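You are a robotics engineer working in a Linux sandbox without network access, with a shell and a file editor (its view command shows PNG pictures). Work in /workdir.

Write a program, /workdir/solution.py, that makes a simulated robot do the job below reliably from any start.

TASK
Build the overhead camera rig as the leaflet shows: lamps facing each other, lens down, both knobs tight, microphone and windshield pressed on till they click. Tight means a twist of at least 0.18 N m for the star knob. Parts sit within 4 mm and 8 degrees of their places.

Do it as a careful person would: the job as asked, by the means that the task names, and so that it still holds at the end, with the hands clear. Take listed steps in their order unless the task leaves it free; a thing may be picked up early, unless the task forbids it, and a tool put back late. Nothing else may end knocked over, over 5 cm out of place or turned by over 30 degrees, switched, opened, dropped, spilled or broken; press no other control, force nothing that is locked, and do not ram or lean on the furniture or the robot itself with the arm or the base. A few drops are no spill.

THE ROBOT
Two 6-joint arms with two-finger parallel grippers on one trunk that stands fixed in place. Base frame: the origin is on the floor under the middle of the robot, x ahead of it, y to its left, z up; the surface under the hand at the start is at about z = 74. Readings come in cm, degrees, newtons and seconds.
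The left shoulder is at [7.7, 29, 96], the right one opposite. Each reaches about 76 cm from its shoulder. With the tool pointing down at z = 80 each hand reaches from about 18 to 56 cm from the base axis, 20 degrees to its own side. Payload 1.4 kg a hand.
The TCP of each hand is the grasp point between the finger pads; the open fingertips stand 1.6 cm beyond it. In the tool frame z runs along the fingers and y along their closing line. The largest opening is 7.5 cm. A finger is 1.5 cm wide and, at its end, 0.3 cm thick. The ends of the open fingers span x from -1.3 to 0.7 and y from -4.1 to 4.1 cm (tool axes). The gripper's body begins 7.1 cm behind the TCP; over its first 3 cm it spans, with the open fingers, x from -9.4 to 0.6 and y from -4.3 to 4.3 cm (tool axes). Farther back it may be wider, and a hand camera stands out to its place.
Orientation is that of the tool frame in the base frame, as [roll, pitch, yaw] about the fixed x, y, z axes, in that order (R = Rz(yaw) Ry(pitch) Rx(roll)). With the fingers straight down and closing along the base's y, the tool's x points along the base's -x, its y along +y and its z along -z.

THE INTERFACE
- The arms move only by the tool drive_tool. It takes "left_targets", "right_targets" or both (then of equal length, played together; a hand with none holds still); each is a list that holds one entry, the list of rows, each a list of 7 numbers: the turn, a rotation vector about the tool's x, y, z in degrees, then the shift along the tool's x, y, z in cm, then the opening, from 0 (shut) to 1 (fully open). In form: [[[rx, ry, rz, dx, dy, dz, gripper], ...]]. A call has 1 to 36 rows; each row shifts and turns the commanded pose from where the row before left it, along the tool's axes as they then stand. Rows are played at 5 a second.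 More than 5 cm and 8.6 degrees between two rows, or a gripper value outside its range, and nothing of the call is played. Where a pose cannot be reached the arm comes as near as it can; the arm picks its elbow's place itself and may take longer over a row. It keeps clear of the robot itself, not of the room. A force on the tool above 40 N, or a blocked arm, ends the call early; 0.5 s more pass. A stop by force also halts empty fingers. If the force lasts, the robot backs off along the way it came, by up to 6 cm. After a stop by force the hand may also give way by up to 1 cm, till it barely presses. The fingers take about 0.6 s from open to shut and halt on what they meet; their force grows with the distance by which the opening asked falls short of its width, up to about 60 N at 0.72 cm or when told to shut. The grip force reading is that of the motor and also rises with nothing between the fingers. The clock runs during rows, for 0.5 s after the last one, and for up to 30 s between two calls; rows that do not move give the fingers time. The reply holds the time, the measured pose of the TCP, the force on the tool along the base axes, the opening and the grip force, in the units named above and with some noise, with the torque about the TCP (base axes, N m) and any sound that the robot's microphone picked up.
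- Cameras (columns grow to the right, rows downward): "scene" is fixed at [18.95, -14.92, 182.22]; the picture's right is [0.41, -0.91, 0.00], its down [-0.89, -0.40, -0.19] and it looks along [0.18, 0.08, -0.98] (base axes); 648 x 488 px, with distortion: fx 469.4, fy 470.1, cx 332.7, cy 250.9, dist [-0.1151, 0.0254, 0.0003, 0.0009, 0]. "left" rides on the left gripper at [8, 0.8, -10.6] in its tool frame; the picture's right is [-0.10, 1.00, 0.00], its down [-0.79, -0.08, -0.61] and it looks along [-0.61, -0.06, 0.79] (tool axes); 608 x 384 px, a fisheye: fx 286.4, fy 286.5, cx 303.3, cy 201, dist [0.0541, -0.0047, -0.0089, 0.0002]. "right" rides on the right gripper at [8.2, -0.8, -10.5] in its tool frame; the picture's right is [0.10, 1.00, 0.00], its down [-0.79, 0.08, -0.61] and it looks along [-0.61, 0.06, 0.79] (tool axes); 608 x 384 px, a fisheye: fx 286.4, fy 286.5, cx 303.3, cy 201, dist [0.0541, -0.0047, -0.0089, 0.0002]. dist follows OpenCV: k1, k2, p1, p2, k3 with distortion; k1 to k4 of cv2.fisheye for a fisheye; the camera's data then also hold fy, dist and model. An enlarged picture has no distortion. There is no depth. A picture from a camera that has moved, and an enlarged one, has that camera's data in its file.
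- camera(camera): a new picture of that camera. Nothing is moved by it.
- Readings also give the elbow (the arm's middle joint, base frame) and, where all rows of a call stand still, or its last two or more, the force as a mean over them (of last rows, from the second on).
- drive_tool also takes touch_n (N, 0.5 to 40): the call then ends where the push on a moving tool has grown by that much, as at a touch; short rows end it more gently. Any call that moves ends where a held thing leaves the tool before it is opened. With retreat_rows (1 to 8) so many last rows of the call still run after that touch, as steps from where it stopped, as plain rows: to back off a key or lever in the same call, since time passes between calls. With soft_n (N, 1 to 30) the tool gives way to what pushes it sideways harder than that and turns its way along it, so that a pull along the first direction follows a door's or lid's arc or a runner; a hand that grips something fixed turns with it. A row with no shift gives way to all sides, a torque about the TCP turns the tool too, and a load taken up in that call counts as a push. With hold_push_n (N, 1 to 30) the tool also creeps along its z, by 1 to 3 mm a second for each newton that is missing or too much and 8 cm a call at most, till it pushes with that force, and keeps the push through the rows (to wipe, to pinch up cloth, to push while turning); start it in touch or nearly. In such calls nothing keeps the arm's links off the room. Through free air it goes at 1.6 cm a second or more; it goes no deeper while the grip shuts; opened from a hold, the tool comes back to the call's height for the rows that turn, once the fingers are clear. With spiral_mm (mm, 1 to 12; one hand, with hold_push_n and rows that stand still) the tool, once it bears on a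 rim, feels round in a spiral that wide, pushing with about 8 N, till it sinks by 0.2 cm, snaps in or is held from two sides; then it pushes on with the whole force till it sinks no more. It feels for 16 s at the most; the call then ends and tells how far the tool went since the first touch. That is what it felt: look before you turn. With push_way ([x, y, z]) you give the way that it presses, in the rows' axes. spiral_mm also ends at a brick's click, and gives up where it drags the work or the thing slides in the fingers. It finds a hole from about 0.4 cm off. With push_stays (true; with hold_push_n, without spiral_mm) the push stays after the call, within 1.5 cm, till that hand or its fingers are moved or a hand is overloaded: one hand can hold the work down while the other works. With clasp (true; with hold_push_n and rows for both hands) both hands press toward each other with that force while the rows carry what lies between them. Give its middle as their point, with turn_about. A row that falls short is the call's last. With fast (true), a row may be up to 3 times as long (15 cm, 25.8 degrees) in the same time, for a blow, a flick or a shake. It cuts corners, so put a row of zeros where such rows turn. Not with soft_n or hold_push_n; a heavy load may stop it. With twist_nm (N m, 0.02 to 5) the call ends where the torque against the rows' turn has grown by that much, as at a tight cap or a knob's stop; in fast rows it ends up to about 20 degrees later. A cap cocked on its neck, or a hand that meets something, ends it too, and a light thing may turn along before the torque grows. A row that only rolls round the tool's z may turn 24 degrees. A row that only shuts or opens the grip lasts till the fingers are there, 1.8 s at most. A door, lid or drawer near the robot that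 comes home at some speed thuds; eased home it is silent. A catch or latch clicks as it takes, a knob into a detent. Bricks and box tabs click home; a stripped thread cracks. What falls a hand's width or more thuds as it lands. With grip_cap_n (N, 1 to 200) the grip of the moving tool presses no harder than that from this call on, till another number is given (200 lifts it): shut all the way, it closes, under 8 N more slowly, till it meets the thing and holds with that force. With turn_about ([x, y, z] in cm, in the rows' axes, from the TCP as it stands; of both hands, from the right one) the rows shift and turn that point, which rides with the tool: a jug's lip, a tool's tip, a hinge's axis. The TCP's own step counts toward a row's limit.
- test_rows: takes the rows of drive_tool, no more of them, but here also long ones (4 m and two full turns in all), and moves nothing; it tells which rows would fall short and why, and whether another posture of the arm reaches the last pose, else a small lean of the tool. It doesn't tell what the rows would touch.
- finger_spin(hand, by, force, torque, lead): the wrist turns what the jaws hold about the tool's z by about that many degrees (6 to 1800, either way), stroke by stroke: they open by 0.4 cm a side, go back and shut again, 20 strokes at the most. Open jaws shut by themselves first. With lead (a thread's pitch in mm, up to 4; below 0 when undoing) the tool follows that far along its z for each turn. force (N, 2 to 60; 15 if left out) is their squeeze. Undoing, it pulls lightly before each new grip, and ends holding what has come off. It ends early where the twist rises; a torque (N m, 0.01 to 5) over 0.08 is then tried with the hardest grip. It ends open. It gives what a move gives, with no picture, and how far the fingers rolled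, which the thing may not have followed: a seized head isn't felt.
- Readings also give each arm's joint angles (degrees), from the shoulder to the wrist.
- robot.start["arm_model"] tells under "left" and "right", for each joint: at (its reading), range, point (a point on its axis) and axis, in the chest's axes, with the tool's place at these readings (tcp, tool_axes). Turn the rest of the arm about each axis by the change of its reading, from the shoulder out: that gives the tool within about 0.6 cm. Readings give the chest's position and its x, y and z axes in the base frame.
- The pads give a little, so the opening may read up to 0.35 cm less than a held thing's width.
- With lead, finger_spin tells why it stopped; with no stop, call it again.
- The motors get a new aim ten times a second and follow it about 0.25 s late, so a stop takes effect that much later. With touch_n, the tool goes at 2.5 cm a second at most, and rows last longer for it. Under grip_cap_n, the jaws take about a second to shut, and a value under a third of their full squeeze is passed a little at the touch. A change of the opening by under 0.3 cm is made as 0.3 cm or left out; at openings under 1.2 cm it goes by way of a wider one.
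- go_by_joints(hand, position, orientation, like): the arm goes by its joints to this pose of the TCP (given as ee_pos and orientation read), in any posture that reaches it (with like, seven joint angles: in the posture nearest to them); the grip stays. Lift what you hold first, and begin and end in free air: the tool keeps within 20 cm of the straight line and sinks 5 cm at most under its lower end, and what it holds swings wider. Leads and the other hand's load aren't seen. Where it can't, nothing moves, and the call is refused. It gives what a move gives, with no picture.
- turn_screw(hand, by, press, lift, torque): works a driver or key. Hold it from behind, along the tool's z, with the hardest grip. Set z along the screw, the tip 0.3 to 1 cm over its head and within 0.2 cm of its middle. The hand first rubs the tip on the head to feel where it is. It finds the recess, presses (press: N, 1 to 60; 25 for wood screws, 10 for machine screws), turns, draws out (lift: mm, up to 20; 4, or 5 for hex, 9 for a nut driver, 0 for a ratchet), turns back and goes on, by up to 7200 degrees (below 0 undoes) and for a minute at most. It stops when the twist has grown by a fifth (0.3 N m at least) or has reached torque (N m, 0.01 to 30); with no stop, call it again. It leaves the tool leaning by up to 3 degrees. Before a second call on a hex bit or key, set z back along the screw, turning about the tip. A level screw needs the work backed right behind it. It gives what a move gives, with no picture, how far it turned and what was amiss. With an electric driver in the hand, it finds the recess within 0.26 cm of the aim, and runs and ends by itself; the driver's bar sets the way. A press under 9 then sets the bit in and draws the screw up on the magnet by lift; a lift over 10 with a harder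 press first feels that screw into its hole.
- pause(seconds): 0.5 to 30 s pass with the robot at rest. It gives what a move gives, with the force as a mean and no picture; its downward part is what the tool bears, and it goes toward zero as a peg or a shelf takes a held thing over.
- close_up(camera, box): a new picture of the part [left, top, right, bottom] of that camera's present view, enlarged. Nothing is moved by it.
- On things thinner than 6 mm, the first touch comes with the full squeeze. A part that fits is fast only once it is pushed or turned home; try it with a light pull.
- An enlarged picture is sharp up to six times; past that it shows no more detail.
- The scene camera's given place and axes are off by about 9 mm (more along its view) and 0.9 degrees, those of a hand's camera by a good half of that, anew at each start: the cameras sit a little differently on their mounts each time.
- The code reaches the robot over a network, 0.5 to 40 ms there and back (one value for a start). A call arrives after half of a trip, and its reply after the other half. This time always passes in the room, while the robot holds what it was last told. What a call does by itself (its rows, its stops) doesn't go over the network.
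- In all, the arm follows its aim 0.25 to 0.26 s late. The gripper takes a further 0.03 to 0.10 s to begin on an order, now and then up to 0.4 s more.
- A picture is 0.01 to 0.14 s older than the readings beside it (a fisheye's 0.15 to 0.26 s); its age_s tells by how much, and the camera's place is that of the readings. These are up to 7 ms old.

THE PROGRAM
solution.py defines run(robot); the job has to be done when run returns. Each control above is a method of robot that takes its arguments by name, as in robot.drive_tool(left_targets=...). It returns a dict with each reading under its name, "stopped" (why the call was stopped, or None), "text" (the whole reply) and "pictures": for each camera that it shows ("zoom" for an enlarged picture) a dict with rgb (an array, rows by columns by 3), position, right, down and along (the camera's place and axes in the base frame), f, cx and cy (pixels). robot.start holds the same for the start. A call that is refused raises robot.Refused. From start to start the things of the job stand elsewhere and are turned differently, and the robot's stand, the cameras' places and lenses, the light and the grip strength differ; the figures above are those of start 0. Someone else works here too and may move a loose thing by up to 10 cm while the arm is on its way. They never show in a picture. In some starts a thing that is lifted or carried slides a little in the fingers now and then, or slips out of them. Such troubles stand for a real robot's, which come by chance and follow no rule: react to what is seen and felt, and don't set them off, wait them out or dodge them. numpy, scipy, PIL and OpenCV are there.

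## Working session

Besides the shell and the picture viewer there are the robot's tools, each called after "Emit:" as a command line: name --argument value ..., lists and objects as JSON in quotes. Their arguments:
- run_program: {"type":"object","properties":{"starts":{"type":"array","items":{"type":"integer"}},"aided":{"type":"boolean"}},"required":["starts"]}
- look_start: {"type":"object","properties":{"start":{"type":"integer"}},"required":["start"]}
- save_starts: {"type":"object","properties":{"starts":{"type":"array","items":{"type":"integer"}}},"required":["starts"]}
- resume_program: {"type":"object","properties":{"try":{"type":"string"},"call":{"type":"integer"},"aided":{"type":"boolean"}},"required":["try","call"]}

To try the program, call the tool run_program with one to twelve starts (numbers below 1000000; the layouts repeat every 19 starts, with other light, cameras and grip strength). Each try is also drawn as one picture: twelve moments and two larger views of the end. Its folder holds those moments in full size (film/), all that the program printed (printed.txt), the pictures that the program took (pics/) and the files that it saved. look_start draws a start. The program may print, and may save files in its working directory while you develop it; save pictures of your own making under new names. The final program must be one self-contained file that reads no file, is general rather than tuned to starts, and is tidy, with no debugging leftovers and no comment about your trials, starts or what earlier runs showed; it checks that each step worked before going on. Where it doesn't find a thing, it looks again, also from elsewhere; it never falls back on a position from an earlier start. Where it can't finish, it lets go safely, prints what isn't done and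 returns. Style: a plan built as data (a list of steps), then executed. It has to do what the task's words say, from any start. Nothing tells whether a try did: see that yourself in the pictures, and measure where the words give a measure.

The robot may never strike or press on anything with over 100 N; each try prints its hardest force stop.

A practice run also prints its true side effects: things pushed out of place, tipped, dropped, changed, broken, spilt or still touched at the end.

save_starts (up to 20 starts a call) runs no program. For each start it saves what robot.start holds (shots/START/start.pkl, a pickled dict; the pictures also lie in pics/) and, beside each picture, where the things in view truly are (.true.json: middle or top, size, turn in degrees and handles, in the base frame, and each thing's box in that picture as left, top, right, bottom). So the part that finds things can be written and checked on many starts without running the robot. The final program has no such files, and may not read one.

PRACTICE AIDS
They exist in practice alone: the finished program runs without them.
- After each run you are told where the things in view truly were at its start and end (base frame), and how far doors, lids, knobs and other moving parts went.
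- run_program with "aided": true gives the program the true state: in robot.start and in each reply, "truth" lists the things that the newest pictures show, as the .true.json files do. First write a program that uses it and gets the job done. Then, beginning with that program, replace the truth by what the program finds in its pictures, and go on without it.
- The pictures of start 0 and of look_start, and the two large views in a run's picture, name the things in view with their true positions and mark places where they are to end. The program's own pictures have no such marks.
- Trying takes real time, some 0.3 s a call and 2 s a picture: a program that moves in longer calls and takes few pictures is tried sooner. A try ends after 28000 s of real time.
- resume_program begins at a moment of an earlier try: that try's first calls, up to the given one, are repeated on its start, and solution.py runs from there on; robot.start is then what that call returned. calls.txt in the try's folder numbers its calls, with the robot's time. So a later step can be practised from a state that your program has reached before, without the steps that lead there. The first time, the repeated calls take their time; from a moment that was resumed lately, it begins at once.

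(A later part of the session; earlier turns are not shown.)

```bash
cd /workdir && ls dev/src && wc -l dev/src/* && cat dev/src/a_geom.py dev/src/b_parts.py
```

```text
a_geom.py
b_parts.py
c_arm.py
d_lens.py
e_find.py
f_plan.py
g_robot.py
h_eyes.py
i_hands.py
j_plan.py
y_exp.py
z_debug.py
  230 dev/src/a_geom.py
  153 dev/src/b_parts.py
  201 dev/src/c_arm.py
  232 dev/src/d_lens.py
  148 dev/src/e_find.py
  275 dev/src/f_plan.py
   94 dev/src/g_robot.py
  154 dev/src/h_eyes.py
   95 dev/src/i_hands.py
   80 dev/src/j_plan.py
   14 dev/src/y_exp.py
   84 dev/src/z_debug.py
 1760 total
"""Builds the overhead camera rig of the leaflet with two arms.

The hands' cameras survey the table and calibrate the arms against the rig's base. For each step
of PLAN the part is found, a grasp is chosen that suits both its present and its final place (by
way of the table if none does), and the part is lined up by sight, seated by feel and inspected.
Lengths are in cm, angles in degrees, forces in N. A pose is a 4 x 4 matrix.
"""
from contextlib import contextmanager, nullcontext
from dataclasses import dataclass
from functools import cached_property

import cv2
import numpy as np
from scipy import linalg, ndimage
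from scipy.sparse.csgraph import dijkstra
from scipy.spatial import ConvexHull
from scipy.spatial.transform import Rotation

TABLE = 74.0
UP = np.array([0.0, 0.0, 1.0])


class Mishap(Exception):
    """Something did not go as planned; the step is tried again."""


# ---------------------------------------------------------------------------------- geometry

def pose(position=(0, 0, 0), rotation=None):
    position = np.asarray(position, float)
    T = np.tile(np.eye(4), position.shape[:-1] + (1, 1))
    T[..., :3, 3] = position
    if rotation is not None:
        T[..., :3, :3] = rotation
    return T


def at(x=0, y=0, z=0):
    return pose(np.stack(np.broadcast_arrays(x, y, z), -1))


def turn(axis, angle):
    angle = np.radians(angle)
    T = np.tile(np.eye(4), np.shape(angle) + (1, 1))
    i, j = (axis + 1) % 3, (axis + 2) % 3
    T[..., i, i] = T[..., j, j] = np.cos(angle)
    T[..., j, i] = np.sin(angle)
    T[..., i, j] = -np.sin(angle)
    return T


def rx(angle):
    return turn(0, angle)


def ry(angle):
    return turn(1, angle)


def rz(angle):
    return turn(2, angle)


def inv(T):
    R = np.swapaxes(T[..., :3, :3], -1, -2)
    return pose(-(R @ T[..., :3, 3:])[..., 0], R)


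def apply(T, points):
    """Points given in the frame T (or in each of many frames), in T's parent frame."""
    points = np.asarray(points, float)
    shift = T[..., :3, 3] if points.ndim == 1 else T[..., None, :3, 3]
    return points @ np.swapaxes(T[..., :3, :3], -1, -2) + shift


def delta(A, B):
    """The shift and the rotation vector that lead from A to B, in A's axes."""
    D = inv(A) @ B
    return np.concatenate([D[..., :3, 3], Rotation.from_matrix(D[..., :3, :3]).as_rotvec(degrees=True)], -1)


def motion(d):
    """The pose that a shift and a rotation vector lead to."""
    d = np.array(d, float)
    return pose(d[..., :3], Rotation.from_rotvec(d[..., 3:], degrees=True).as_matrix())


def length(v):
    return np.linalg.norm(v, axis=-1)


def unit(v):
    return v / (length(v)[..., None] + 1e-12)


def angle_between(a, b):
    return np.degrees(np.arccos(np.clip((unit(a) * unit(b)).sum(-1), -1, 1)))


def combine(A, B):
    """Every pose of A followed by every pose of B."""
    return (np.reshape(A, (-1, 1, 4, 4)) @ np.reshape(B, (1, -1, 4, 4))).reshape(-1, 4, 4)


def grid(*axes):
    return np.stack(np.meshgrid(*axes, indexing='ij'), -1).astype(float)


# ------------------------------------------------------------------------------------ shapes

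COLOURS = {
    'table': (135, 175, 148), 'plate': (78, 78, 80), 'black': (38, 38, 38), 'pink': (225, 150, 135),
    'red': (160, 45, 42), 'yellow': (185, 150, 25), 'white': (205, 203, 195), 'wood': (175, 135, 80),
    'brass': (170, 135, 45), 'grey': (105, 103, 105), 'blue': (45, 85, 175), 'orange': (205, 115, 35),
    'led': (130, 120, 70), 'screen': None, 'steel': None, 'hole': None}
MATERIALS = list(COLOURS)


def box(x, y, z, rounding=0):
    """The corners of a box; x and y are either widths or ranges."""
    x, y = [(-a / 2, a / 2) if np.isscalar(a) else a for a in (x, y)]
    corners = grid(x, y, z).reshape(-1, 3)
    if not rounding:
        return corners
    outward = np.sign(corners - corners.mean(0))[:, None]
    octant = unit(np.array([[1, 0, 0], [0, 1, 0], [0, 0, 1], [7, 4, 0], [4, 7, 0], [7, 0, 4],
                            [4, 0, 7], [0, 7, 4], [0, 4, 7], [1, 1, 1]]))
    return (corners[:, None] + rounding * outward * (octant - 1)).reshape(-1, 3)


def lathe(*profile, sides=24):
    """A solid of revolution about z, from pairs of radius and height."""
    return apply(rz((np.arange(sides) + .5) * 360 / sides), [[r, 0, z] for r, z in profile]).reshape(-1, 3)


def walls(outer, inner, z):
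    (X, Y), (x, y) = np.divide(outer, 2), np.divide(inner, 2)
    return [box((-X, -x), (-Y, Y), z), box((x, X), (-Y, Y), z), box((-X, X), (y, Y), z), box((-X, X), (-Y, -y), z)]


def twice(solids, x=0, y=0):
    """The solids moved by x and y, and their mirror images (across x, unless y is given)."""
    mirror = [1, -1, 1] if y else [-1, 1, 1]
    return [(s + [x, y, 0]) * m for s in solids for m in (1, mirror)]


class Shape:
    """A union of convex solids, given as lists of corner points under the names of their materials."""

    def __init__(self, **solids):
        pieces = [(points, name) for name, group in solids.items() for points in group]
        self.solids = [points for points, _ in pieces]
        self.material = np.array([MATERIALS.index(name) for _, name in pieces])
        self.corners = np.vstack(self.solids)
        edges, normals, planes, offset = [], [], [], 0
        for points in self.solids:
            hull = ConvexHull(points)
            faces = hull.equations
            planes.append(faces[np.unique(faces.round(4) + 0.0, axis=0, return_index=True)[1]])
            for i, neighbours in enumerate(hull.neighbors):
                for k, j in enumerate(neighbours):
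                    if j > i and faces[i, :3] @ faces[j, :3] < .9999:
                        edges.append(np.delete(hull.simplices[i], k) + offset)
                        normals.append(faces[[i, j], :3])
            offset += len(points)
        self.edges, self.normals, self.planes = np.array(edges), np.array(normals), np.vstack(planes)
        self.crease = (self.normals[:, 0] * self.normals[:, 1]).sum(1) < .77
        self.owner = np.repeat(np.arange(len(planes)), [len(p) for p in planes])
        self.first = np.searchsorted(self.owner, np.arange(len(planes)))
        self.low, self.high = self.corners.min(0), self.corners.max(0)
        self.middle = (self.low + self.high) / 2
        self.radius = length(self.corners - self.middle).max()
        self.bounds = box(*zip(self.low, self.high))
        self.blocks = []
        for points in self.solids:
            middle, half = (points.max(0) + points.min(0)) / 2, np.ptp(points, axis=0) / 2
            reach = length((points - middle)[:, :2]).max()
            self.blocks.append((middle, half, reach if np.pi * reach ** 2 < 4 * half[0] * half[1] else 0))

    def cast(self, origin, rays):
        """Distance, face normal and material where each ray first meets the shape."""
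        slope = rays @ self.planes[:, :3].T
        t = -(self.planes[:, :3] @ origin + self.planes[:, 3]) / np.where(slope == 0, 1e-12, slope)
        entering = np.where(slope < 0, t, -1e9)
        near = np.maximum.reduceat(entering, self.first, axis=1)
        far = np.minimum.reduceat(np.where(slope >= 0, t, 1e9), self.first, axis=1)
        near = np.where((near < far) & (near > 0), near, np.inf)
        solid = near.argmin(1)
        face = np.where(self.owner == solid[:, None], entering, -np.inf).argmax(1)
        return near.min(1), self.planes[face, :3], self.material[solid]

    def outside(self, points):
        """How far the points lie outside the nearest solid's faces; negative within."""
        heights = points @ self.planes[:, :3].T + self.planes[:, 3]
        return np.maximum.reduceat(heights, self.first, axis=-1).min(-1)

    def distance(self, points):
        """The points' signed distance from the boxes and cylinders that enclose the solids."""
        nearest = np.inf
        for middle, half, radius in self.blocks:
            d = np.abs(points - middle) - half
            if radius:
                d = np.stack([length((points - middle)[..., :2]) - radius, d[..., 2]], -1)
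            nearest = np.minimum(nearest, length(np.maximum(d, 0)) + np.minimum(d.max(-1), 0))
        return nearest

    def outline(self):
        """Small balls (x, y, z, radius) along the edges of the shape's bounding box."""
        axes = [np.linspace(a, b, int((b - a) / 1.5) + 2) for a, b in zip(self.low + .1, self.high - .1)]
        points = grid(*axes).reshape(-1, 3)
        on_edge = (np.abs(points - self.middle) > self.high - self.middle - .11).sum(1) > 1
        return np.c_[points[on_edge], np.full(on_edge.sum(), .1)]


class Frame:
    """A pose relative to a parent frame (or to the robot's base), with or without a shape."""

    def __init__(self, T, parent=None, shape=None):
        self.T, self.parent, self.shape = T, parent, shape

    @property
    def world(self):
        return self.T if self.parent is None else self.parent.world @ self.T

    def rides_on(self, frame):
        return self is frame or (self.parent is not None and self.parent.rides_on(frame))

    def attach(self, parent):
        self.T = self.world if parent is None else inv(parent.world) @ self.world
        self.parent = parent


# ------------------------------------------------------------------------------------- parts

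def pinch(spot, width, closing, cost=0.0, above=-9.0, within=9.0):
    """Grasps of a spot from all around one closing line ('x', '-x', 'y', '-y' or 'z' of the part).

    The fingertips stay `above` a height, and `within` a distance past the spot sideways, where a
    table may be. Gives each tool pose with its width and cost."""
    line = {'x': rz(90), '-x': rz(-90), 'y': rz(0), '-y': rz(180), 'z': rx(90)}[closing]
    grasps = []
    for tilt in (180,) if closing == 'z' else range(0, 360, 5):
        T = ry(tilt) @ at(z=-.4)
        tips = apply(T, [[.6, 0, 1.6], [-.75, 0, 1.6]])
        way = np.sign(T[0, 2].round(3))
        back = max(0, (way * tips[:, 0]).max() - within)
        up = max(0, above - spot[2] - tips[:, 2].min())
        grasps.append((pose(spot) @ line @ at(-way * back, 0, up) @ T, width, cost))
    return grasps


@dataclass(eq=False)
class Kind:
    """A sort of thing. Its frame has z up as it is built in, and its origin in the middle of its foot."""
    name: str
    shape: Shape
    colours: list        # the colour classes by which it is found
    folds: int           # its symmetry about z
    rests: list          # the ways it can lie on the table, the usual one first
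    grasps: list = ()
    squeeze: float = 60
    depth: float = 0     # how far it sinks from first meeting its seat
    push: float = 8
    mouths: tuple = (0,)    # where along its x it meets its seat

    def __post_init__(self):
        self.symmetries = rz(np.arange(self.folds) * 360 / self.folds)
        self.round = self.folds > 6
        self.rests = [at(*-apply(R, self.shape.middle)[:2], -apply(R, self.shape.corners)[:, 2].min()) @ R
                      for R in self.rests]

    @cached_property
    def holds(self):
        """The grasps in which the pads, and only they, touch the part: tool poses, widths and costs."""
        pad = grid(np.arange(.6, -8, -.2), [1], np.arange(1.6, -6, -.2)).reshape(-1, 3)
        pad = pad[pad[:, 0] > np.interp(pad[:, 2], [-5.6, -4.3, -1.6, 1.6], [-9.4, -6.3, -3.2, -.75])]
        palm = np.array(PALM_BALLS)
        holds = []
        for T, width, cost in self.grasps:
            gaps = np.array([self.shape.outside(apply(T, pad * [1, side * width / 2, 1])) for side in (1, -1)])
            patch = pad[(gaps.max(0) < .12) & (pad[:, 2] > -2)]
            if len(patch) > 5 and gaps.min() > -.07 and (self.shape.distance(apply(T, palm[:, :3])) > palm[:, 3]).all():
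                holds.append((T, width, cost + .5 / length(patch.std(0))))
        return tuple(map(np.array, zip(*holds)))


def star():
    """The knob's six lobes, as three crossed slabs."""
    lobe = [apply(rz(a), [r, 0, z]) for r, a in [(1.6, 0), (1.53, 9), (1.53, -9), (1.29, 28), (1.29, -28)]
            for z in (.67, 1.75)]
    return [apply(rz([a, a + 180]), lobe).reshape(-1, 3) for a in (30, 90, 150)]


UPRIGHT, INVERTED = rz(0), rx(180)

BASE = Kind('base', Shape(
    plate=[box(17, 32, (0, 1.65), .2)],
    pink=[box((-5.86, 4.72), 17.04, (1, 1.66))],
    black=twice(walls((3.16, 3.16), (2.08, 2.08), (1.65, 5.4)), 1.94, 13),
    steel=twice([lathe((.85, 1.65), (.85, 2.55), (.58, 3), sides=4)], -5.5, 12),
    brass=[lathe((.35, 1.65), (.35, 2), (.22, 2.4), sides=16) + [6.75, -7, 0]]), ['pink'], 1, [UPRIGHT])

POST_BLOCK = Kind('post block', Shape(
    wood=[box(11.6, 5.6, (0, .56))] + twice(walls((4, 4), (2.36, 2.36), (.56, 2.76)), 3.3)), ['wood'], 2, [UPRIGHT])

FILTER_BLOCK = Kind('filter block', Shape(
    wood=[box(12.4, 4.4, (0, .56))] + twice(walls((5.6, 1.76), (4.45, .45), (.56, 2.18)), 3.3)), ['wood', 'blue'], 2, [UPRIGHT])

MICROPHONE = Kind('microphone', Shape(
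    black=[lathe((1.4, 0), (1.4, 1)), lathe((1, 1), (.7, 1.3)), lathe((.7, 1), (.7, 3.4))],
    brass=[lathe((1.03, 3.4), (1.03, 3.8))],
    grey=[lathe((.7, 3.8), (.7, 5.7), (.48, 6))]), ['black', 'pale', 'wood'], 36, [ry(97), UPRIGHT],
    pinch((0, 0, 4.9), 1.4, 'y', above=3.95, within=.55) + pinch((0, 0, 2.3), 1.4, 'y', within=.8)
    + pinch((0, 0, .6), 2.8, 'y', above=.2, within=1.1) + pinch((0, 0, 3.6), 2.06, 'y', 1, within=.7),
    depth=.75, push=28)

WINDSHIELD = Kind('windshield', Shape(
    yellow=[lathe((1.32, 0), (1.5, .3), (1.5, 2.63), (1.22, 3.34), (.61, 3.75), (.1, 3.8))],
    hole=[lathe((.76, -.01), (.76, .1))]), ['yellow'], 36, [ry(90), UPRIGHT],
    pinch((0, 0, 1.6), 3, 'y', within=1.1) + pinch((0, 0, 1.9), 3.7, 'z', 3), depth=2.2, push=28)

LAMP = Kind('lamp', Shape(
    black=[box(3.4, 3.4, (0, 1.9), .06), box(5, (-1.3, .6), (3.8, 8), .15), box(5, (.6, 1.35), (3.7, 4.1))]
    + twice([box((2.17, 2.5), (.6, 1.35), (4.1, 7.9)), box((1.78, 2.17), (1.04, 1.35), (4.1, 7.62))]),
    steel=[lathe((.5, 1.9), (.5, 3.8), sides=12)],
    led=[box(4.3, (.5, .62), (4.2, 7.7))]), ['black'], 1, [UPRIGHT, rx(84), rx(-87), ry(96), ry(-96), INVERTED],
    [g for sign in ('', '-') for g in pinch((0, -.1, 6.3), 5, sign + 'x', within=1)
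     + pinch((0, -.35, 7.4), 1.9, sign + 'y', .7, above=6.8) + pinch((0, 0, 1), 3.4, sign + 'y', 1, above=.3)
     + pinch((0, 0, 1), 3.4, sign + 'x', 1, above=.3)], depth=1.35, push=12)

BLUE_FILTER, ORANGE_FILTER = [Kind(
    colour + ' filter', Shape(**{colour: [box(4.2, .3, (0, 5.8))]}), [like], 2, [rx(90), rx(-90)],
    pinch((0, 0, 5), .3, 'y', above=4.25) + pinch((0, 0, 5), 4.2, 'x', 4, above=4.25),
    squeeze=25, depth=3.9, push=4) for colour, like in (('blue', 'blue'), ('orange', 'wood'))]

POST = Kind('post', Shape(
    steel=[box(2, 2, (0, 15)), lathe((.3, 15), (.3, 16.6), (.18, 16.8), sides=12)]), ['pale'], 4, [ry(90)],
    [g for z in (7.5, 10, 12, 13.8) for g in pinch((0, 0, z), 2, 'y', .05 * z, within=.8)], depth=3.75, push=10)

BAR = Kind('cross bar', Shape(
    steel=walls((7.05, 5.5), (4.8, 3.6), (0, 1)) + twice([box((3.5, 14.6), 2.55, (0, 1))]),
    hole=twice([lathe((.38, .9), (.38, 1.005), sides=16)], 13)), ['pale'], 2, [UPRIGHT],
    [g for x in (0, 2, -2) for g in pinch((x, 0, .5), 5.5, 'y', .6 * abs(x), above=.15)]
    + [g for x in (5.5, -5.5) for g in pinch((x, 0, .5), 2.55, 'y', 5, above=.15)]
    + [g for y in (2, -2) for g in pinch((0, y, .5), 7.05, 'x', 4, above=.15)], depth=1.8, mouths=(-13, 13))

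KNOB = Kind('star knob', Shape(
    black=[lathe((.88, 0), (.88, .67), sides=16)] + star()), ['black'], 6, [UPRIGHT, INVERTED],
    pinch((0, 0, 1.2), 2.8, 'x', above=.35), depth=.8, push=5)

CRADLE = Kind('cradle', Shape(
    red=walls((6.7, 4.9), (6, 4.22), (1.4, 2.4)) + walls((6.7, 4.9), (2.74, 2.74), (1, 1.4))
    + walls((4.6, 3.4), (2.74, 2.74), (0, 1))), ['red'], 2, [UPRIGHT, INVERTED],
    pinch((0, 0, 1.8), 4.9, 'y', above=1.25) + pinch((0, 0, 1.8), 6.7, 'x', 1.5, above=1.25), depth=1)

CAMERA = Kind('camera', Shape(
    white=[box(5.8, 4, (1, 3.79), .4)], screen=[box(4.4, 3, (3.6, 3.8))],
    black=[lathe((1.2, 0), (1.2, 1))]), ['pale', 'black'], 2, [UPRIGHT, INVERTED, rx(90), rx(-90)],
    pinch((0, 0, 2.8), 4, 'y', above=2.25) + pinch((0, 0, 2.8), 5.8, 'x', .3, above=2.25), depth=2)


# What is to be found, the more striking things first, and the blocks in whose slots some of them stand.
INVENTORY = [POST_BLOCK, FILTER_BLOCK, CRADLE, WINDSHIELD, BAR, LAMP, LAMP, CAMERA, MICROPHONE, KNOB, KNOB,
             BLUE_FILTER, ORANGE_FILTER, POST, POST]
BLOCK_OF = {POST: POST_BLOCK, BLUE_FILTER: FILTER_BLOCK, ORANGE_FILTER: FILTER_BLOCK}
SLOTS = at([-3.3, 3.3], 0, .6)


class Thing(Frame):
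    """A thing on the table or in the rig. Its stance gives the covariance with which it may lie off its pose."""

    def __init__(self, kind, T, parent=None, stance=None):
        super().__init__(T, parent, kind.shape)
        self.kind, self.stance = kind, stance
        self.rivals = []    # other poses that a closer look may yet bear out

    @property
    def middle(self):
        return apply(self.world, self.shape.middle)

    @property
    def region(self):
        return self.middle + 1.2 * (apply(self.world, self.shape.bounds) - self.middle)
```

```bash
cd /workdir && cat dev/src/c_arm.py dev/src/d_lens.py
```

```text
# -------------------------------------------------------------------------------------- arms

JOINT_LOW = np.array([-148, -88, 22, -88, 15, -118])
JOINT_HIGH = np.array([173, 118, 145, 88, 165, 118])
FULL_GAP = 7.5


def links(side, q):
    """The frames of the six links and of the tool, for one set of joint angles or for many."""
    q = np.moveaxis(q, -1, 0)
    frames = [at(6, 30 * side, 96) @ rz(-side * q[0])]
    for joint in (at(2) @ ry(q[1]), at(z=26.4) @ ry(q[2] - 90), at(24.5, 0, 6) @ ry(q[3]),
                  at(7.4) @ rz(side * (q[4] - 90)), rx(-side * q[5]), at(16.63, 0, -4.4) @ ry(90)):
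        frames.append(frames[-1] @ joint)
    return frames


def joints_for(side, T):
    """Inverse kinematics. A pose out of reach gives a straight elbow, which lies outside the limits."""
    wrist = apply(T, [-4.4, 0, -16.63]) - [6, 30 * side, 96]
    bearing = np.degrees(np.arctan2(wrist[..., 1], wrist[..., 0]))
    R = rz(-bearing) @ T @ ry(-90)
    pitch = (np.arctan2(-R[..., 2, 0], R[..., 0, 0]) + np.pi / 2) % (2 * np.pi) - np.pi / 2
    yaw, roll = np.arcsin(np.clip(R[..., 1, 0], -1, 1)), np.arctan2(-R[..., 1, 2], R[..., 1, 1])
    out = length(wrist[..., :2]) - 2 - 7.4 * np.cos(pitch)
    up = wrist[..., 2] + 7.4 * np.sin(pitch)
    upper, fore = 26.4, np.hypot(24.5, 6)
    bend = np.arccos(np.clip((out ** 2 + up ** 2 - upper ** 2 - fore ** 2) / (2 * upper * fore), -1, 1))
    shoulder = np.arctan2(out, up) - np.arctan2(fore * np.sin(bend), upper + fore * np.cos(bend))
    elbow = bend + np.arctan2(6, 24.5)
    return np.degrees(np.stack([-side * np.radians(bearing), shoulder, elbow, pitch - shoulder - elbow + np.pi / 2,
                                np.pi / 2 + side * yaw, -side * roll], -1))


def slack(q):
    """The distance to the nearest joint limit."""
    return np.minimum(q - JOINT_LOW, JOINT_HIGH - q).min(-1)


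def gravity_torques(side, q):
    frames = links(side, q)
    masses = [(1.47, (0, 0, 13)), (.98, (12, 0, 5.4)), (.47, (5, 0, 5)), (.4, (2, 0, 0)), (.75, (8.5, 0, -.3))]
    axes = [(2, -side), (1, 1), (1, 1), (1, 1), (2, side), (0, -side)]
    torques, moment, weight = [], 0, 0
    for j in range(5, 0, -1):
        mass, centre = masses[j - 1]
        moment, weight = moment + mass * apply(frames[j], centre), weight + mass
        lever = moment - weight * frames[j][..., :3, 3]
        torques.append(axes[j][1] * (np.cross(lever, -.0981 * UP) * frames[j][..., :3, axes[j][0]]).sum(-1))
    return np.stack([0 * torques[0]] + torques[::-1], -1)


def finger_shape(gap):
    sections = [box((-.57, .64), (0, .29), (1.58, 1.58)), box((-2.96, .85), (.01, .63), (-1.36, -1.36)),
                box((-7.3, .95), (.24, 2.52), (-6.2, -6.2))]
    return Shape(black=twice([np.vstack(sections[:2]), np.vstack(sections[1:])], y=max(gap, .02) / 2))


def palm_shape(gap):
    """The rest of the hand, roughly: it only serves to tell what is hidden."""
    return Shape(black=twice([box((-9.4, 1.1), (.05, 2.7), (-7, -4.6))], y=max(gap, .02) / 2)
                 + [box((-9.4, 1.1), 9, (-8.6, -6.2)), lathe((3, -19), (3, -8), sides=8) - [4.4, 0, 0]])


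def finger_balls(gap):
    """Balls (x, y, z, radius) that fill the fingers. For many gaps, a set of balls for each."""
    rows = [(1.45, .15, -.6, 3), (.7, .2, -1.2, 3), (0, .25, -1.7, 4), (-.8, .3, -2.3, 4), (-1.7, .35, -3, 4),
            (-2.8, .6, -3.9, 4), (-4.2, .9, -5.3, 4), (-5.9, 1.25, -8.3, 5)]
    balls = np.array([(x, side * (r - .03 * min(z, 0)), z, r) for z, r, heel, count in rows
                      for x in np.linspace(heel, min(.45, .95 - r), count) for side in (1, -1)])
    return balls + np.multiply.outer(gap, np.sign(balls) * [0, .5, 0, 0])


PALM_BALLS = [(x, y, -8.2, 1.9) for x in (-8.2, -5.7, -3.1, -.6) for y in (-3.1, 0, 3.1)] + [
    (-4.4, 0, z, 4) for z in (-11, -14, -17)] + [(x, 0, -12.2, 1.3) for x in (.5, 3, 5.5)]
LINK_BALLS = {2: [(x, 0, 6, 4.8) for x in (6, 12, 18, 24.5)], 3: [(7.4, 0, 6.5, 5), (3.5, 0, 3, 4.5)]}


class Arm:
    """One arm: where its tool truly is for given motor readings, learnt from what its camera sees."""

    # Uncertainty of the arm's footing (6), joint zeros (6), sag per N m (6) and camera mount (6).
    PRIOR = np.array([1.5, 1.5, 1.5, 1.5, 1.5, 1.5] + [2.5] * 6 + [.01, .1, .1, .25, .6, .3] + [.6] * 3 + [1] * 3)
    USUAL = np.array([0] * 12 + [0, .07, .07, .2, .5, 0] + [0] * 6, float)
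    # How far a single pose strays from the learnt model.
    STRAY = np.array([.08] * 3 + [.15] * 3)

    def __init__(self, name, start):
        self.name, self.side = name, 1 if name == 'left' else -1
        self.lens = Lens(start['pictures'][name])
        self.errors, self.doubt = self.USUAL.copy(), np.diag(self.PRIOR ** 2)
        self.sightings, self.mount_sighting = [], None
        self.correction = np.eye(4)
        self.tool = Frame(np.eye(4))
        self.fingers, self.palm = Frame(np.eye(4), self.tool), Frame(np.eye(4), self.tool)
        self.held, self.opening, self.gap = None, 1.0, None
        self.read(start)
        self.given_mount = inv(self.reading) @ self.lens.given_pose
        self.camera = Frame(self.given_mount, self.tool)

    def read(self, reply):
        R = Rotation.from_euler('xyz', reply[self.name + '_orientation'], degrees=True).as_matrix()
        self.reading = pose(reply[self.name + '_ee_pos'], R)
        self.q = joints_for(self.side, self.reading)
        self.force = np.array(reply[self.name + '_force'])
        self.tool.T = self.correction @ self.true_pose(self.q)
        gap = reply[self.name + '_finger_gap']
        if self.gap is None or abs(gap - self.gap) > .02:
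            self.gap, self.fingers.shape, self.palm.shape = gap, finger_shape(gap), palm_shape(gap)

    def footing(self, errors):
        foot = at(6, 30 * self.side, 96)
        return foot @ motion(errors[:6]) @ inv(foot)

    def true_links(self, q, errors=None):
        errors = self.errors if errors is None else errors
        bent = q + errors[6:12] + errors[12:18] * gravity_torques(self.side, q)
        return [self.footing(errors) @ frame for frame in links(self.side, bent)]

    def true_pose(self, q, errors=None):
        return self.true_links(q, errors)[-1]

    def solve(self, T):
        """The motor angles that bring the tool to the true pose T."""
        bent = joints_for(self.side, inv(self.correction @ self.footing(self.errors)) @ T)
        q = bent - self.errors[6:12]
        for _ in range(2):
            q = bent - self.errors[6:12] - self.errors[12:18] * gravity_torques(self.side, q)
        return q

    def slack(self, q):
        return np.minimum(slack(q), slack(q + self.errors[6:12]))

    def balls(self, q, gap, load=None):
        """Balls that fill the hand, its load and the forearm, for each set of joint angles."""
        frames = self.true_links(q)
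        lens = apply(self.given_mount, [0, 0, -1.5])
        groups = [(frames[6], finger_balls(gap)), (frames[6], np.array(PALM_BALLS + [(*lens, 2.7)]))]
        groups += [(frames[j], np.array(balls)) for j, balls in LINK_BALLS.items()]
        if load is not None:
            balls = load.shape.outline()
            groups.append((frames[6] @ load.T, balls))
        placed = []
        for frame, balls in groups:
            centres = apply(self.correction @ frame, balls[..., :3])
            placed.append(np.concatenate([centres, np.broadcast_to(balls[..., 3:], centres.shape[:-1] + (1,))], -1))
        return np.concatenate(placed, -2)

    def bulk(self):
        """A few large balls that enclose the arm as it stands."""
        frames = self.true_links(self.q)
        parts = {1: [(0, 0, z, 6) for z in (9, 18, 26.4)], **LINK_BALLS,
                 6: [(-1, 0, -1, 5.2), (-4.4, 0, -7, 8), (-4.4, 0, -15, 5), (7, 0, -11.5, 4.5)]}
        return np.array([(*apply(frames[j], ball[:3]), ball[3]) for j, balls in parts.items() for ball in balls])

    def camera_pose(self, q, errors):
        return self.true_pose(q, errors) @ self.given_mount @ motion(errors[18:])

    def camera_jacobian(self, q, onward=np.eye(4)):
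        """How a frame that rides on the camera moves with each of the errors."""
        here = self.camera_pose(q, self.errors) @ onward
        moved = [self.camera_pose(q, self.errors + 1e-3 * step) @ onward for step in np.eye(24)]
        return np.stack([delta(here, there) for there in moved], -1) * 1e3

    def uncertainty(self):
        """The covariance of the hand's present pose, as its camera shows it."""
        J = self.camera_jacobian(self.q, inv(self.camera.T))
        return 2 * (J @ self.doubt @ J.T + np.diag(self.STRAY ** 2))

    def pixels(self, points):
        return self.lens.project(apply(inv(self.camera.world), points))

    def learn(self):
        """Fits the arm's errors to all sightings: motor angles, the camera's pose there, and its covariance."""
        for _ in range(3):
            H = np.diag(self.PRIOR ** -2.0)
            b = H @ (self.USUAL - self.errors)
            if self.mount_sighting:
                seen, covariance = self.mount_sighting
                weight = np.linalg.inv(covariance)
                H[18:, 18:] += weight
                b[18:] += weight @ (delta(self.given_mount, seen) - self.errors[18:])
            if self.sightings:
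                q, seen, covariance = map(np.array, zip(*self.sightings))
                misses, J = delta(self.camera_pose(q, self.errors), seen), self.camera_jacobian(q)
                weights = np.linalg.inv(covariance + np.diag(self.STRAY ** 2))
                surprise = np.einsum('ni,nij,nj->n', misses, weights, misses)
                weights /= (1 + surprise / max(20, 3 * np.median(surprise)))[:, None, None]
                H += np.einsum('nia,nij,njb->ab', J, weights, J, optimize=True)
                b += np.einsum('nia,nij,nj->a', J, weights, misses, optimize=True)
            self.doubt = np.linalg.inv(H)
            self.errors = self.errors + self.doubt @ b
        self.camera.T = self.given_mount @ motion(self.errors[18:])
        self.correct(self.true_pose(self.q))

    def correct(self, T):
        """Takes T as the tool's present pose, and nearby poses as off by the same amount."""
        self.correction = T @ inv(self.true_pose(self.q))
        self.tool.T = T


# ------------------------------------------------------------------------------------ vision

class Lens:
    """The projection of a picture: fisheye, or pinhole for an enlarged one."""

    def __init__(self, picture):
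        axes = np.array([picture['right'], picture['down'], picture['along']]).T
        self.given_pose = pose(picture['position'], Rotation.from_matrix(axes).as_matrix())
        self.focal = np.array([picture['f'], picture.get('fy', picture['f'])])
        self.centre = np.array([picture['cx'], picture['cy']])
        self.size = np.array(picture['rgb'].shape[1::-1])
        self.fisheye = np.r_[picture['dist'][::-1], 1] if picture.get('model') == 'fisheye' else None

    def project(self, points):
        if self.fisheye is None:
            return points[..., :2] / np.maximum(points[..., 2:], 1e-3) * self.focal + self.centre
        off_axis = np.minimum(np.arctan2(length(points[..., :2]), points[..., 2]), 1.5)[..., None]
        return unit(points[..., :2]) * off_axis * np.polyval(self.fisheye, off_axis ** 2) * self.focal + self.centre

    def rays(self, pixels):
        flat = (pixels - self.centre) / self.focal
        if self.fisheye is None:
            return unit(np.concatenate([flat, np.ones_like(flat[..., :1])], -1))
        off_axis = radius = length(flat)[..., None]
        for _ in range(6):
            off_axis = radius / np.polyval(self.fisheye, off_axis ** 2)
        return np.concatenate([unit(flat) * np.sin(off_axis), np.cos(off_axis)], -1)

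    def shows(self, pixels, border=0):
        return ((pixels >= border) & (pixels <= self.size - 1 - border)).all(-1)


MIX = np.array([[1 / 3, 1 / 3, 1 / 3], [1.5, -1.5, 0], [-.5, -.5, 1]], np.float32)
TINTS = np.array([colour or [np.nan] * 3 for colour in COLOURS.values()]) @ MIX.T


def sample(image, pixels):
    """The image's values at an array of pixel positions."""
    flat = np.asarray(pixels, np.float32).reshape(-1, 2)
    padded = np.resize(flat, (len(flat) // 512 + 1, 512, 2))
    values = cv2.remap(image, padded, None, cv2.INTER_LINEAR, borderMode=cv2.BORDER_REPLICATE)
    return values.reshape(-1, *image.shape[2:])[:len(flat)].reshape(pixels.shape[:-1] + image.shape[2:])


def cast(frames, origin, rays):
    """Distance, normal, material and index of the shaped frame that each ray meets first."""
    distance, normal = np.full(len(rays), np.inf), np.zeros((len(rays), 3))
    material, index = np.zeros(len(rays), int), np.full(len(rays), -1)
    for i, frame in enumerate(frames):
        T = frame.world
        centre = apply(T, frame.shape.middle) - origin
        near = np.flatnonzero(centre @ centre - np.maximum(rays @ centre, 0) ** 2 < frame.shape.radius ** 2)
        if len(near):
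            t, n, m = frame.shape.cast(apply(inv(T), origin), rays[near] @ T[:3, :3])
            first = t < distance[near]
            near = near[first]
            distance[near], normal[near], material[near], index[near] = t[first], n[first] @ T[:3, :3].T, m[first], i
    return distance, normal, material, index


@dataclass
class Edges:
    """Points on the visible edges of one thing in one view."""
    view: 'View'
    thing: Frame
    points: np.ndarray      # in the thing's frame
    pixels: np.ndarray
    normals: np.ndarray
    contrast: np.ndarray    # the expected step in colour along each normal; zero where unknown
    scale: float            # pixels per cm

    def match(self, reach):
        """Finds each point's edge in the picture within `reach` cm, favouring a shift that all agree on."""
        R = int(np.clip(reach * self.scale, 3, 70))
        steps, along = np.arange(-R, R + 1), self.normals[:, ::-1] * [1, -1]
        lines = self.pixels[:, None] + np.arange(-R - 1, R + 2)[:, None] * self.normals[:, None]
        profile = sum(sample(self.view.features, lines + a * along[:, None]) for a in (-2, 0, 2)) / 3
        slope = (profile[:, 2:] - profile[:, :-2]) / (profile[..., :1].mean(1, keepdims=True) + 20)
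        expected = length(self.contrast)[:, None]
        response = np.where(expected > 0, (slope * unit(self.contrast)[:, None]).sum(2), length(slope))
        strength = np.clip((response - .02) / (.06 + .1 * expected), 0, 1) * np.where(expected > 0, 1, .6)
        rows, centre, width = np.arange(len(lines)), 0, R
        if R > 6:
            width = max(R // 3, 3)
            shifts = grid(*[np.linspace(-.75 * R, .75 * R, 19)] * 2).reshape(-1, 2)
            offsets = np.clip(np.round(shifts @ self.normals.T), -R, R).astype(int)
            blurred = ndimage.uniform_filter1d(ndimage.maximum_filter1d(strength, width), width)
            votes = blurred[rows, offsets + R].mean(1) * (1 - .15 * (length(shifts) / R) ** 2)
            centre = offsets[votes.argmax(), :, None]
        peak = response == ndimage.maximum_filter1d(response, 3)
        peak[:, [0, -1]] = False
        merit = peak * (strength + .3 * response) * np.exp(-((steps - centre) / width) ** 2)
        j = merit.argmax(1).clip(1, 2 * R - 1)
        before, top, after = response[rows, j - 1], response[rows, j], response[rows, j + 1]
        offset = steps[j] + np.clip(.5 * (before - after) / np.minimum(before - 2 * top + after, -1e-6), -.5, .5)
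        self.found = self.pixels + offset[:, None] * self.normals
        self.weight = strength[rows, j] * peak[rows, j]
        self.noise, self.width = .45 + .012 * self.scale, width

    def misses(self):
        return ((self.found - self.view.pixels(apply(self.thing.world, self.points))) * self.normals).sum(1)

    def hits(self):
        return (np.minimum(3 * self.weight, 1) * (np.abs(self.misses()) < 2.2 * self.noise)).sum()

    def jacobian(self, frames):
        points = apply(self.thing.world, self.points)
        moved = self.view.pixels(points + 1e-3 * np.eye(3)[:, None]) - self.view.pixels(points)
        gradient = (moved * self.normals).sum(2).T * 1e3
        J = np.zeros((len(points), len(frames), 6))
        for i, frame in enumerate(frames):
            sign = self.thing.rides_on(frame) - self.view.camera.rides_on(frame)
            if sign:
                T = frame.world
                local = gradient @ T[:3, :3]
                J[:, i] = sign * np.c_[local, np.radians(np.cross(apply(inv(T), points), local))]
        return J.reshape(len(points), -1)


class View:
    """One picture, with the frame of the camera that took it."""

    def __init__(self, picture, arm):
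        self.lens, self.rgb = Lens(picture), picture['rgb'].astype(np.float32)
        self.features = cv2.GaussianBlur(self.rgb, (0, 0), .8) @ MIX.T
        self.arm, self.q, self.camera, self.hand = arm, arm.q, arm.camera, [arm.fingers, arm.palm]

    def freeze(self):
        """Leaves the view where it was taken, so that it stays true when the arm moves on."""
        camera = Frame(self.camera.world)
        self.hand = [Frame(inv(camera.T) @ part.world, camera, part.shape) for part in self.hand]
        self.camera = camera
        return self

    def pixels(self, points):
        return self.lens.project(apply(inv(self.camera.world), points))

    def edges(self, thing, others, spacing=5):
        shape, T, eye = thing.shape, thing.world, self.camera.world[:3, 3]
        scale = self.lens.focal[0] / length(apply(T, shape.middle) - eye)
        facing = ((apply(inv(T), eye) - shape.corners[shape.edges[:, 0]])[:, None] * shape.normals).sum(2) > 0
        ends = apply(T, shape.corners)[shape.edges[(facing[:, 0] != facing[:, 1]) | (shape.crease & facing.all(1))]]
        spans = length(unit(ends[:, 0] - eye) - unit(ends[:, 1] - eye)) * self.lens.focal[0]
        counts = (spans / max(spacing, scale / 6) + np.arange(len(ends)) * .618 % 1).astype(int)
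        edge = np.repeat(np.arange(len(ends)), counts)
        share = (np.arange(len(edge)) - (np.cumsum(counts) - counts)[edge] + .5) / counts[edge]
        tangents = (ends[:, 1] - ends[:, 0])[edge]
        points = ends[edge, 0] + tangents * share[:, None]
        inside = self.lens.shows(self.pixels(points), 4)
        points, tangents = points[inside], unit(tangents[inside])
        across = unit(np.cross(points - eye, tangents))
        frames = list(dict.fromkeys([thing, *others, *self.hand]))
        (d1, n1, m1, _), (d2, n2, m2, _) = [cast(frames, eye, unit(points + a * across - eye)) for a in (.004, -.004)]
        seen = (np.maximum(d1, d2) > length(points - eye) - .05) & (
            (m1 != m2) | ((n1 * n2).sum(1) < .85) | (np.abs(np.minimum(d1, 1e3) - np.minimum(d2, 1e3)) > .25))
        if seen.sum() < 4:
            return None
        points, tangents, across, a, b = points[seen], tangents[seen], across[seen], TINTS[m1[seen]], TINTS[m2[seen]]
        pixels = self.pixels(points)
        normals = unit(self.pixels(points + .01 * tangents) - pixels)[:, ::-1] * [1, -1]
        normals *= np.sign(((self.pixels(points + .01 * across) - pixels) * normals).sum(1))[:, None]
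        contrast = np.nan_to_num((a - b) / ((a + b)[:, :1] / 2 + 20))
        contrast[length(contrast) < .3] = 0
        return Edges(self, thing, apply(inv(T), points), pixels, normals, contrast, scale)


def spread(frame, shift, turning, axes=np.eye(4)):
    """A covariance of a frame's pose in its own axes, from standard deviations along the given axes."""
    R = np.kron(np.eye(2), frame.world[:3, :3].T @ axes[:3, :3])
    return R @ np.diag(np.r_[np.broadcast_to(shift, 3), np.broadcast_to(turning, 3)] ** 2.0) @ R.T


def on_table(frame, shift=1.0, yaw=12.0):
    return spread(frame, (shift, shift, .02), (.2, .2, yaw))


def in_slot(frame):
    return spread(frame, (.15, .15, .05), (2, 2, 3))


def in_hand(frame):
    """The pads fix a part along their closing line; it can slide and swivel between them."""
    return spread(frame, (.4, .08, .4), (2, 8, 2), frame.parent.world)


def in_seat(frame):
    return spread(frame, .3, 4)


def in_place(frame):
    return spread(frame, .03, .5)


@dataclass
class Fit:
    support: dict       # per thing: the share of its edges that the pictures bear out
    clearest: dict      # the same in the one picture that shows it best
    information: dict   # per frame: what the pictures alone tell about it

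    def covariance(self, frame):
        return np.linalg.inv(self.information[frame] + 1e-3 * np.eye(6))


def fit(views, things, others, priors, reaches=(.5, .2, .08, .05)):
    """Moves the frames in `priors` (frame: covariance) till the things' edges lie on those in the pictures."""
    frames = list(priors)
    starts = [frame.T for frame in frames]
    prior = linalg.block_diag(*[np.linalg.inv(priors[frame]) for frame in frames])
    for reach in reaches:
        found = [e for view in views for thing in things if (e := view.edges(thing, [*things, *others]))]
        for edges in found:
            edges.match(reach)
        for relax in (.5, .3, .2, .12):
            H, b = np.zeros_like(prior), np.zeros(len(prior))
            for edges in found:
                misses, J = edges.misses(), edges.jacobian(frames)
                tolerance = max(relax * edges.width, 1.5 * edges.noise)
                if relax == .5:
                    tolerance += np.median(np.abs(misses))
                weight = edges.weight / (1 + (misses / tolerance) ** 2) ** 2 / edges.noise ** 2
                weight *= min(1, 50 / len(misses))
                H, b = H + J.T @ (J * weight[:, None]), b + J.T @ (misses * weight)
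            drift = np.concatenate([delta(start, frame.T) for start, frame in zip(starts, frames)])
            for frame, step in zip(frames, np.linalg.solve(H + prior, b - prior @ drift).reshape(-1, 6)):
                frame.T = frame.T @ motion(step)
    support, clearest = {}, {}
    for thing in things:
        hits, counts = np.array([(0, 0)] + [(e.hits(), len(e.points)) for e in found if e.thing is thing]).T
        support[thing], clearest[thing] = hits.sum() / (counts.sum() + 5), (hits / (counts + 15)).max()
    return Fit(support, clearest, {frame: H[6 * i:6 * i + 6, 6 * i:6 * i + 6] for i, frame in enumerate(frames)})
```

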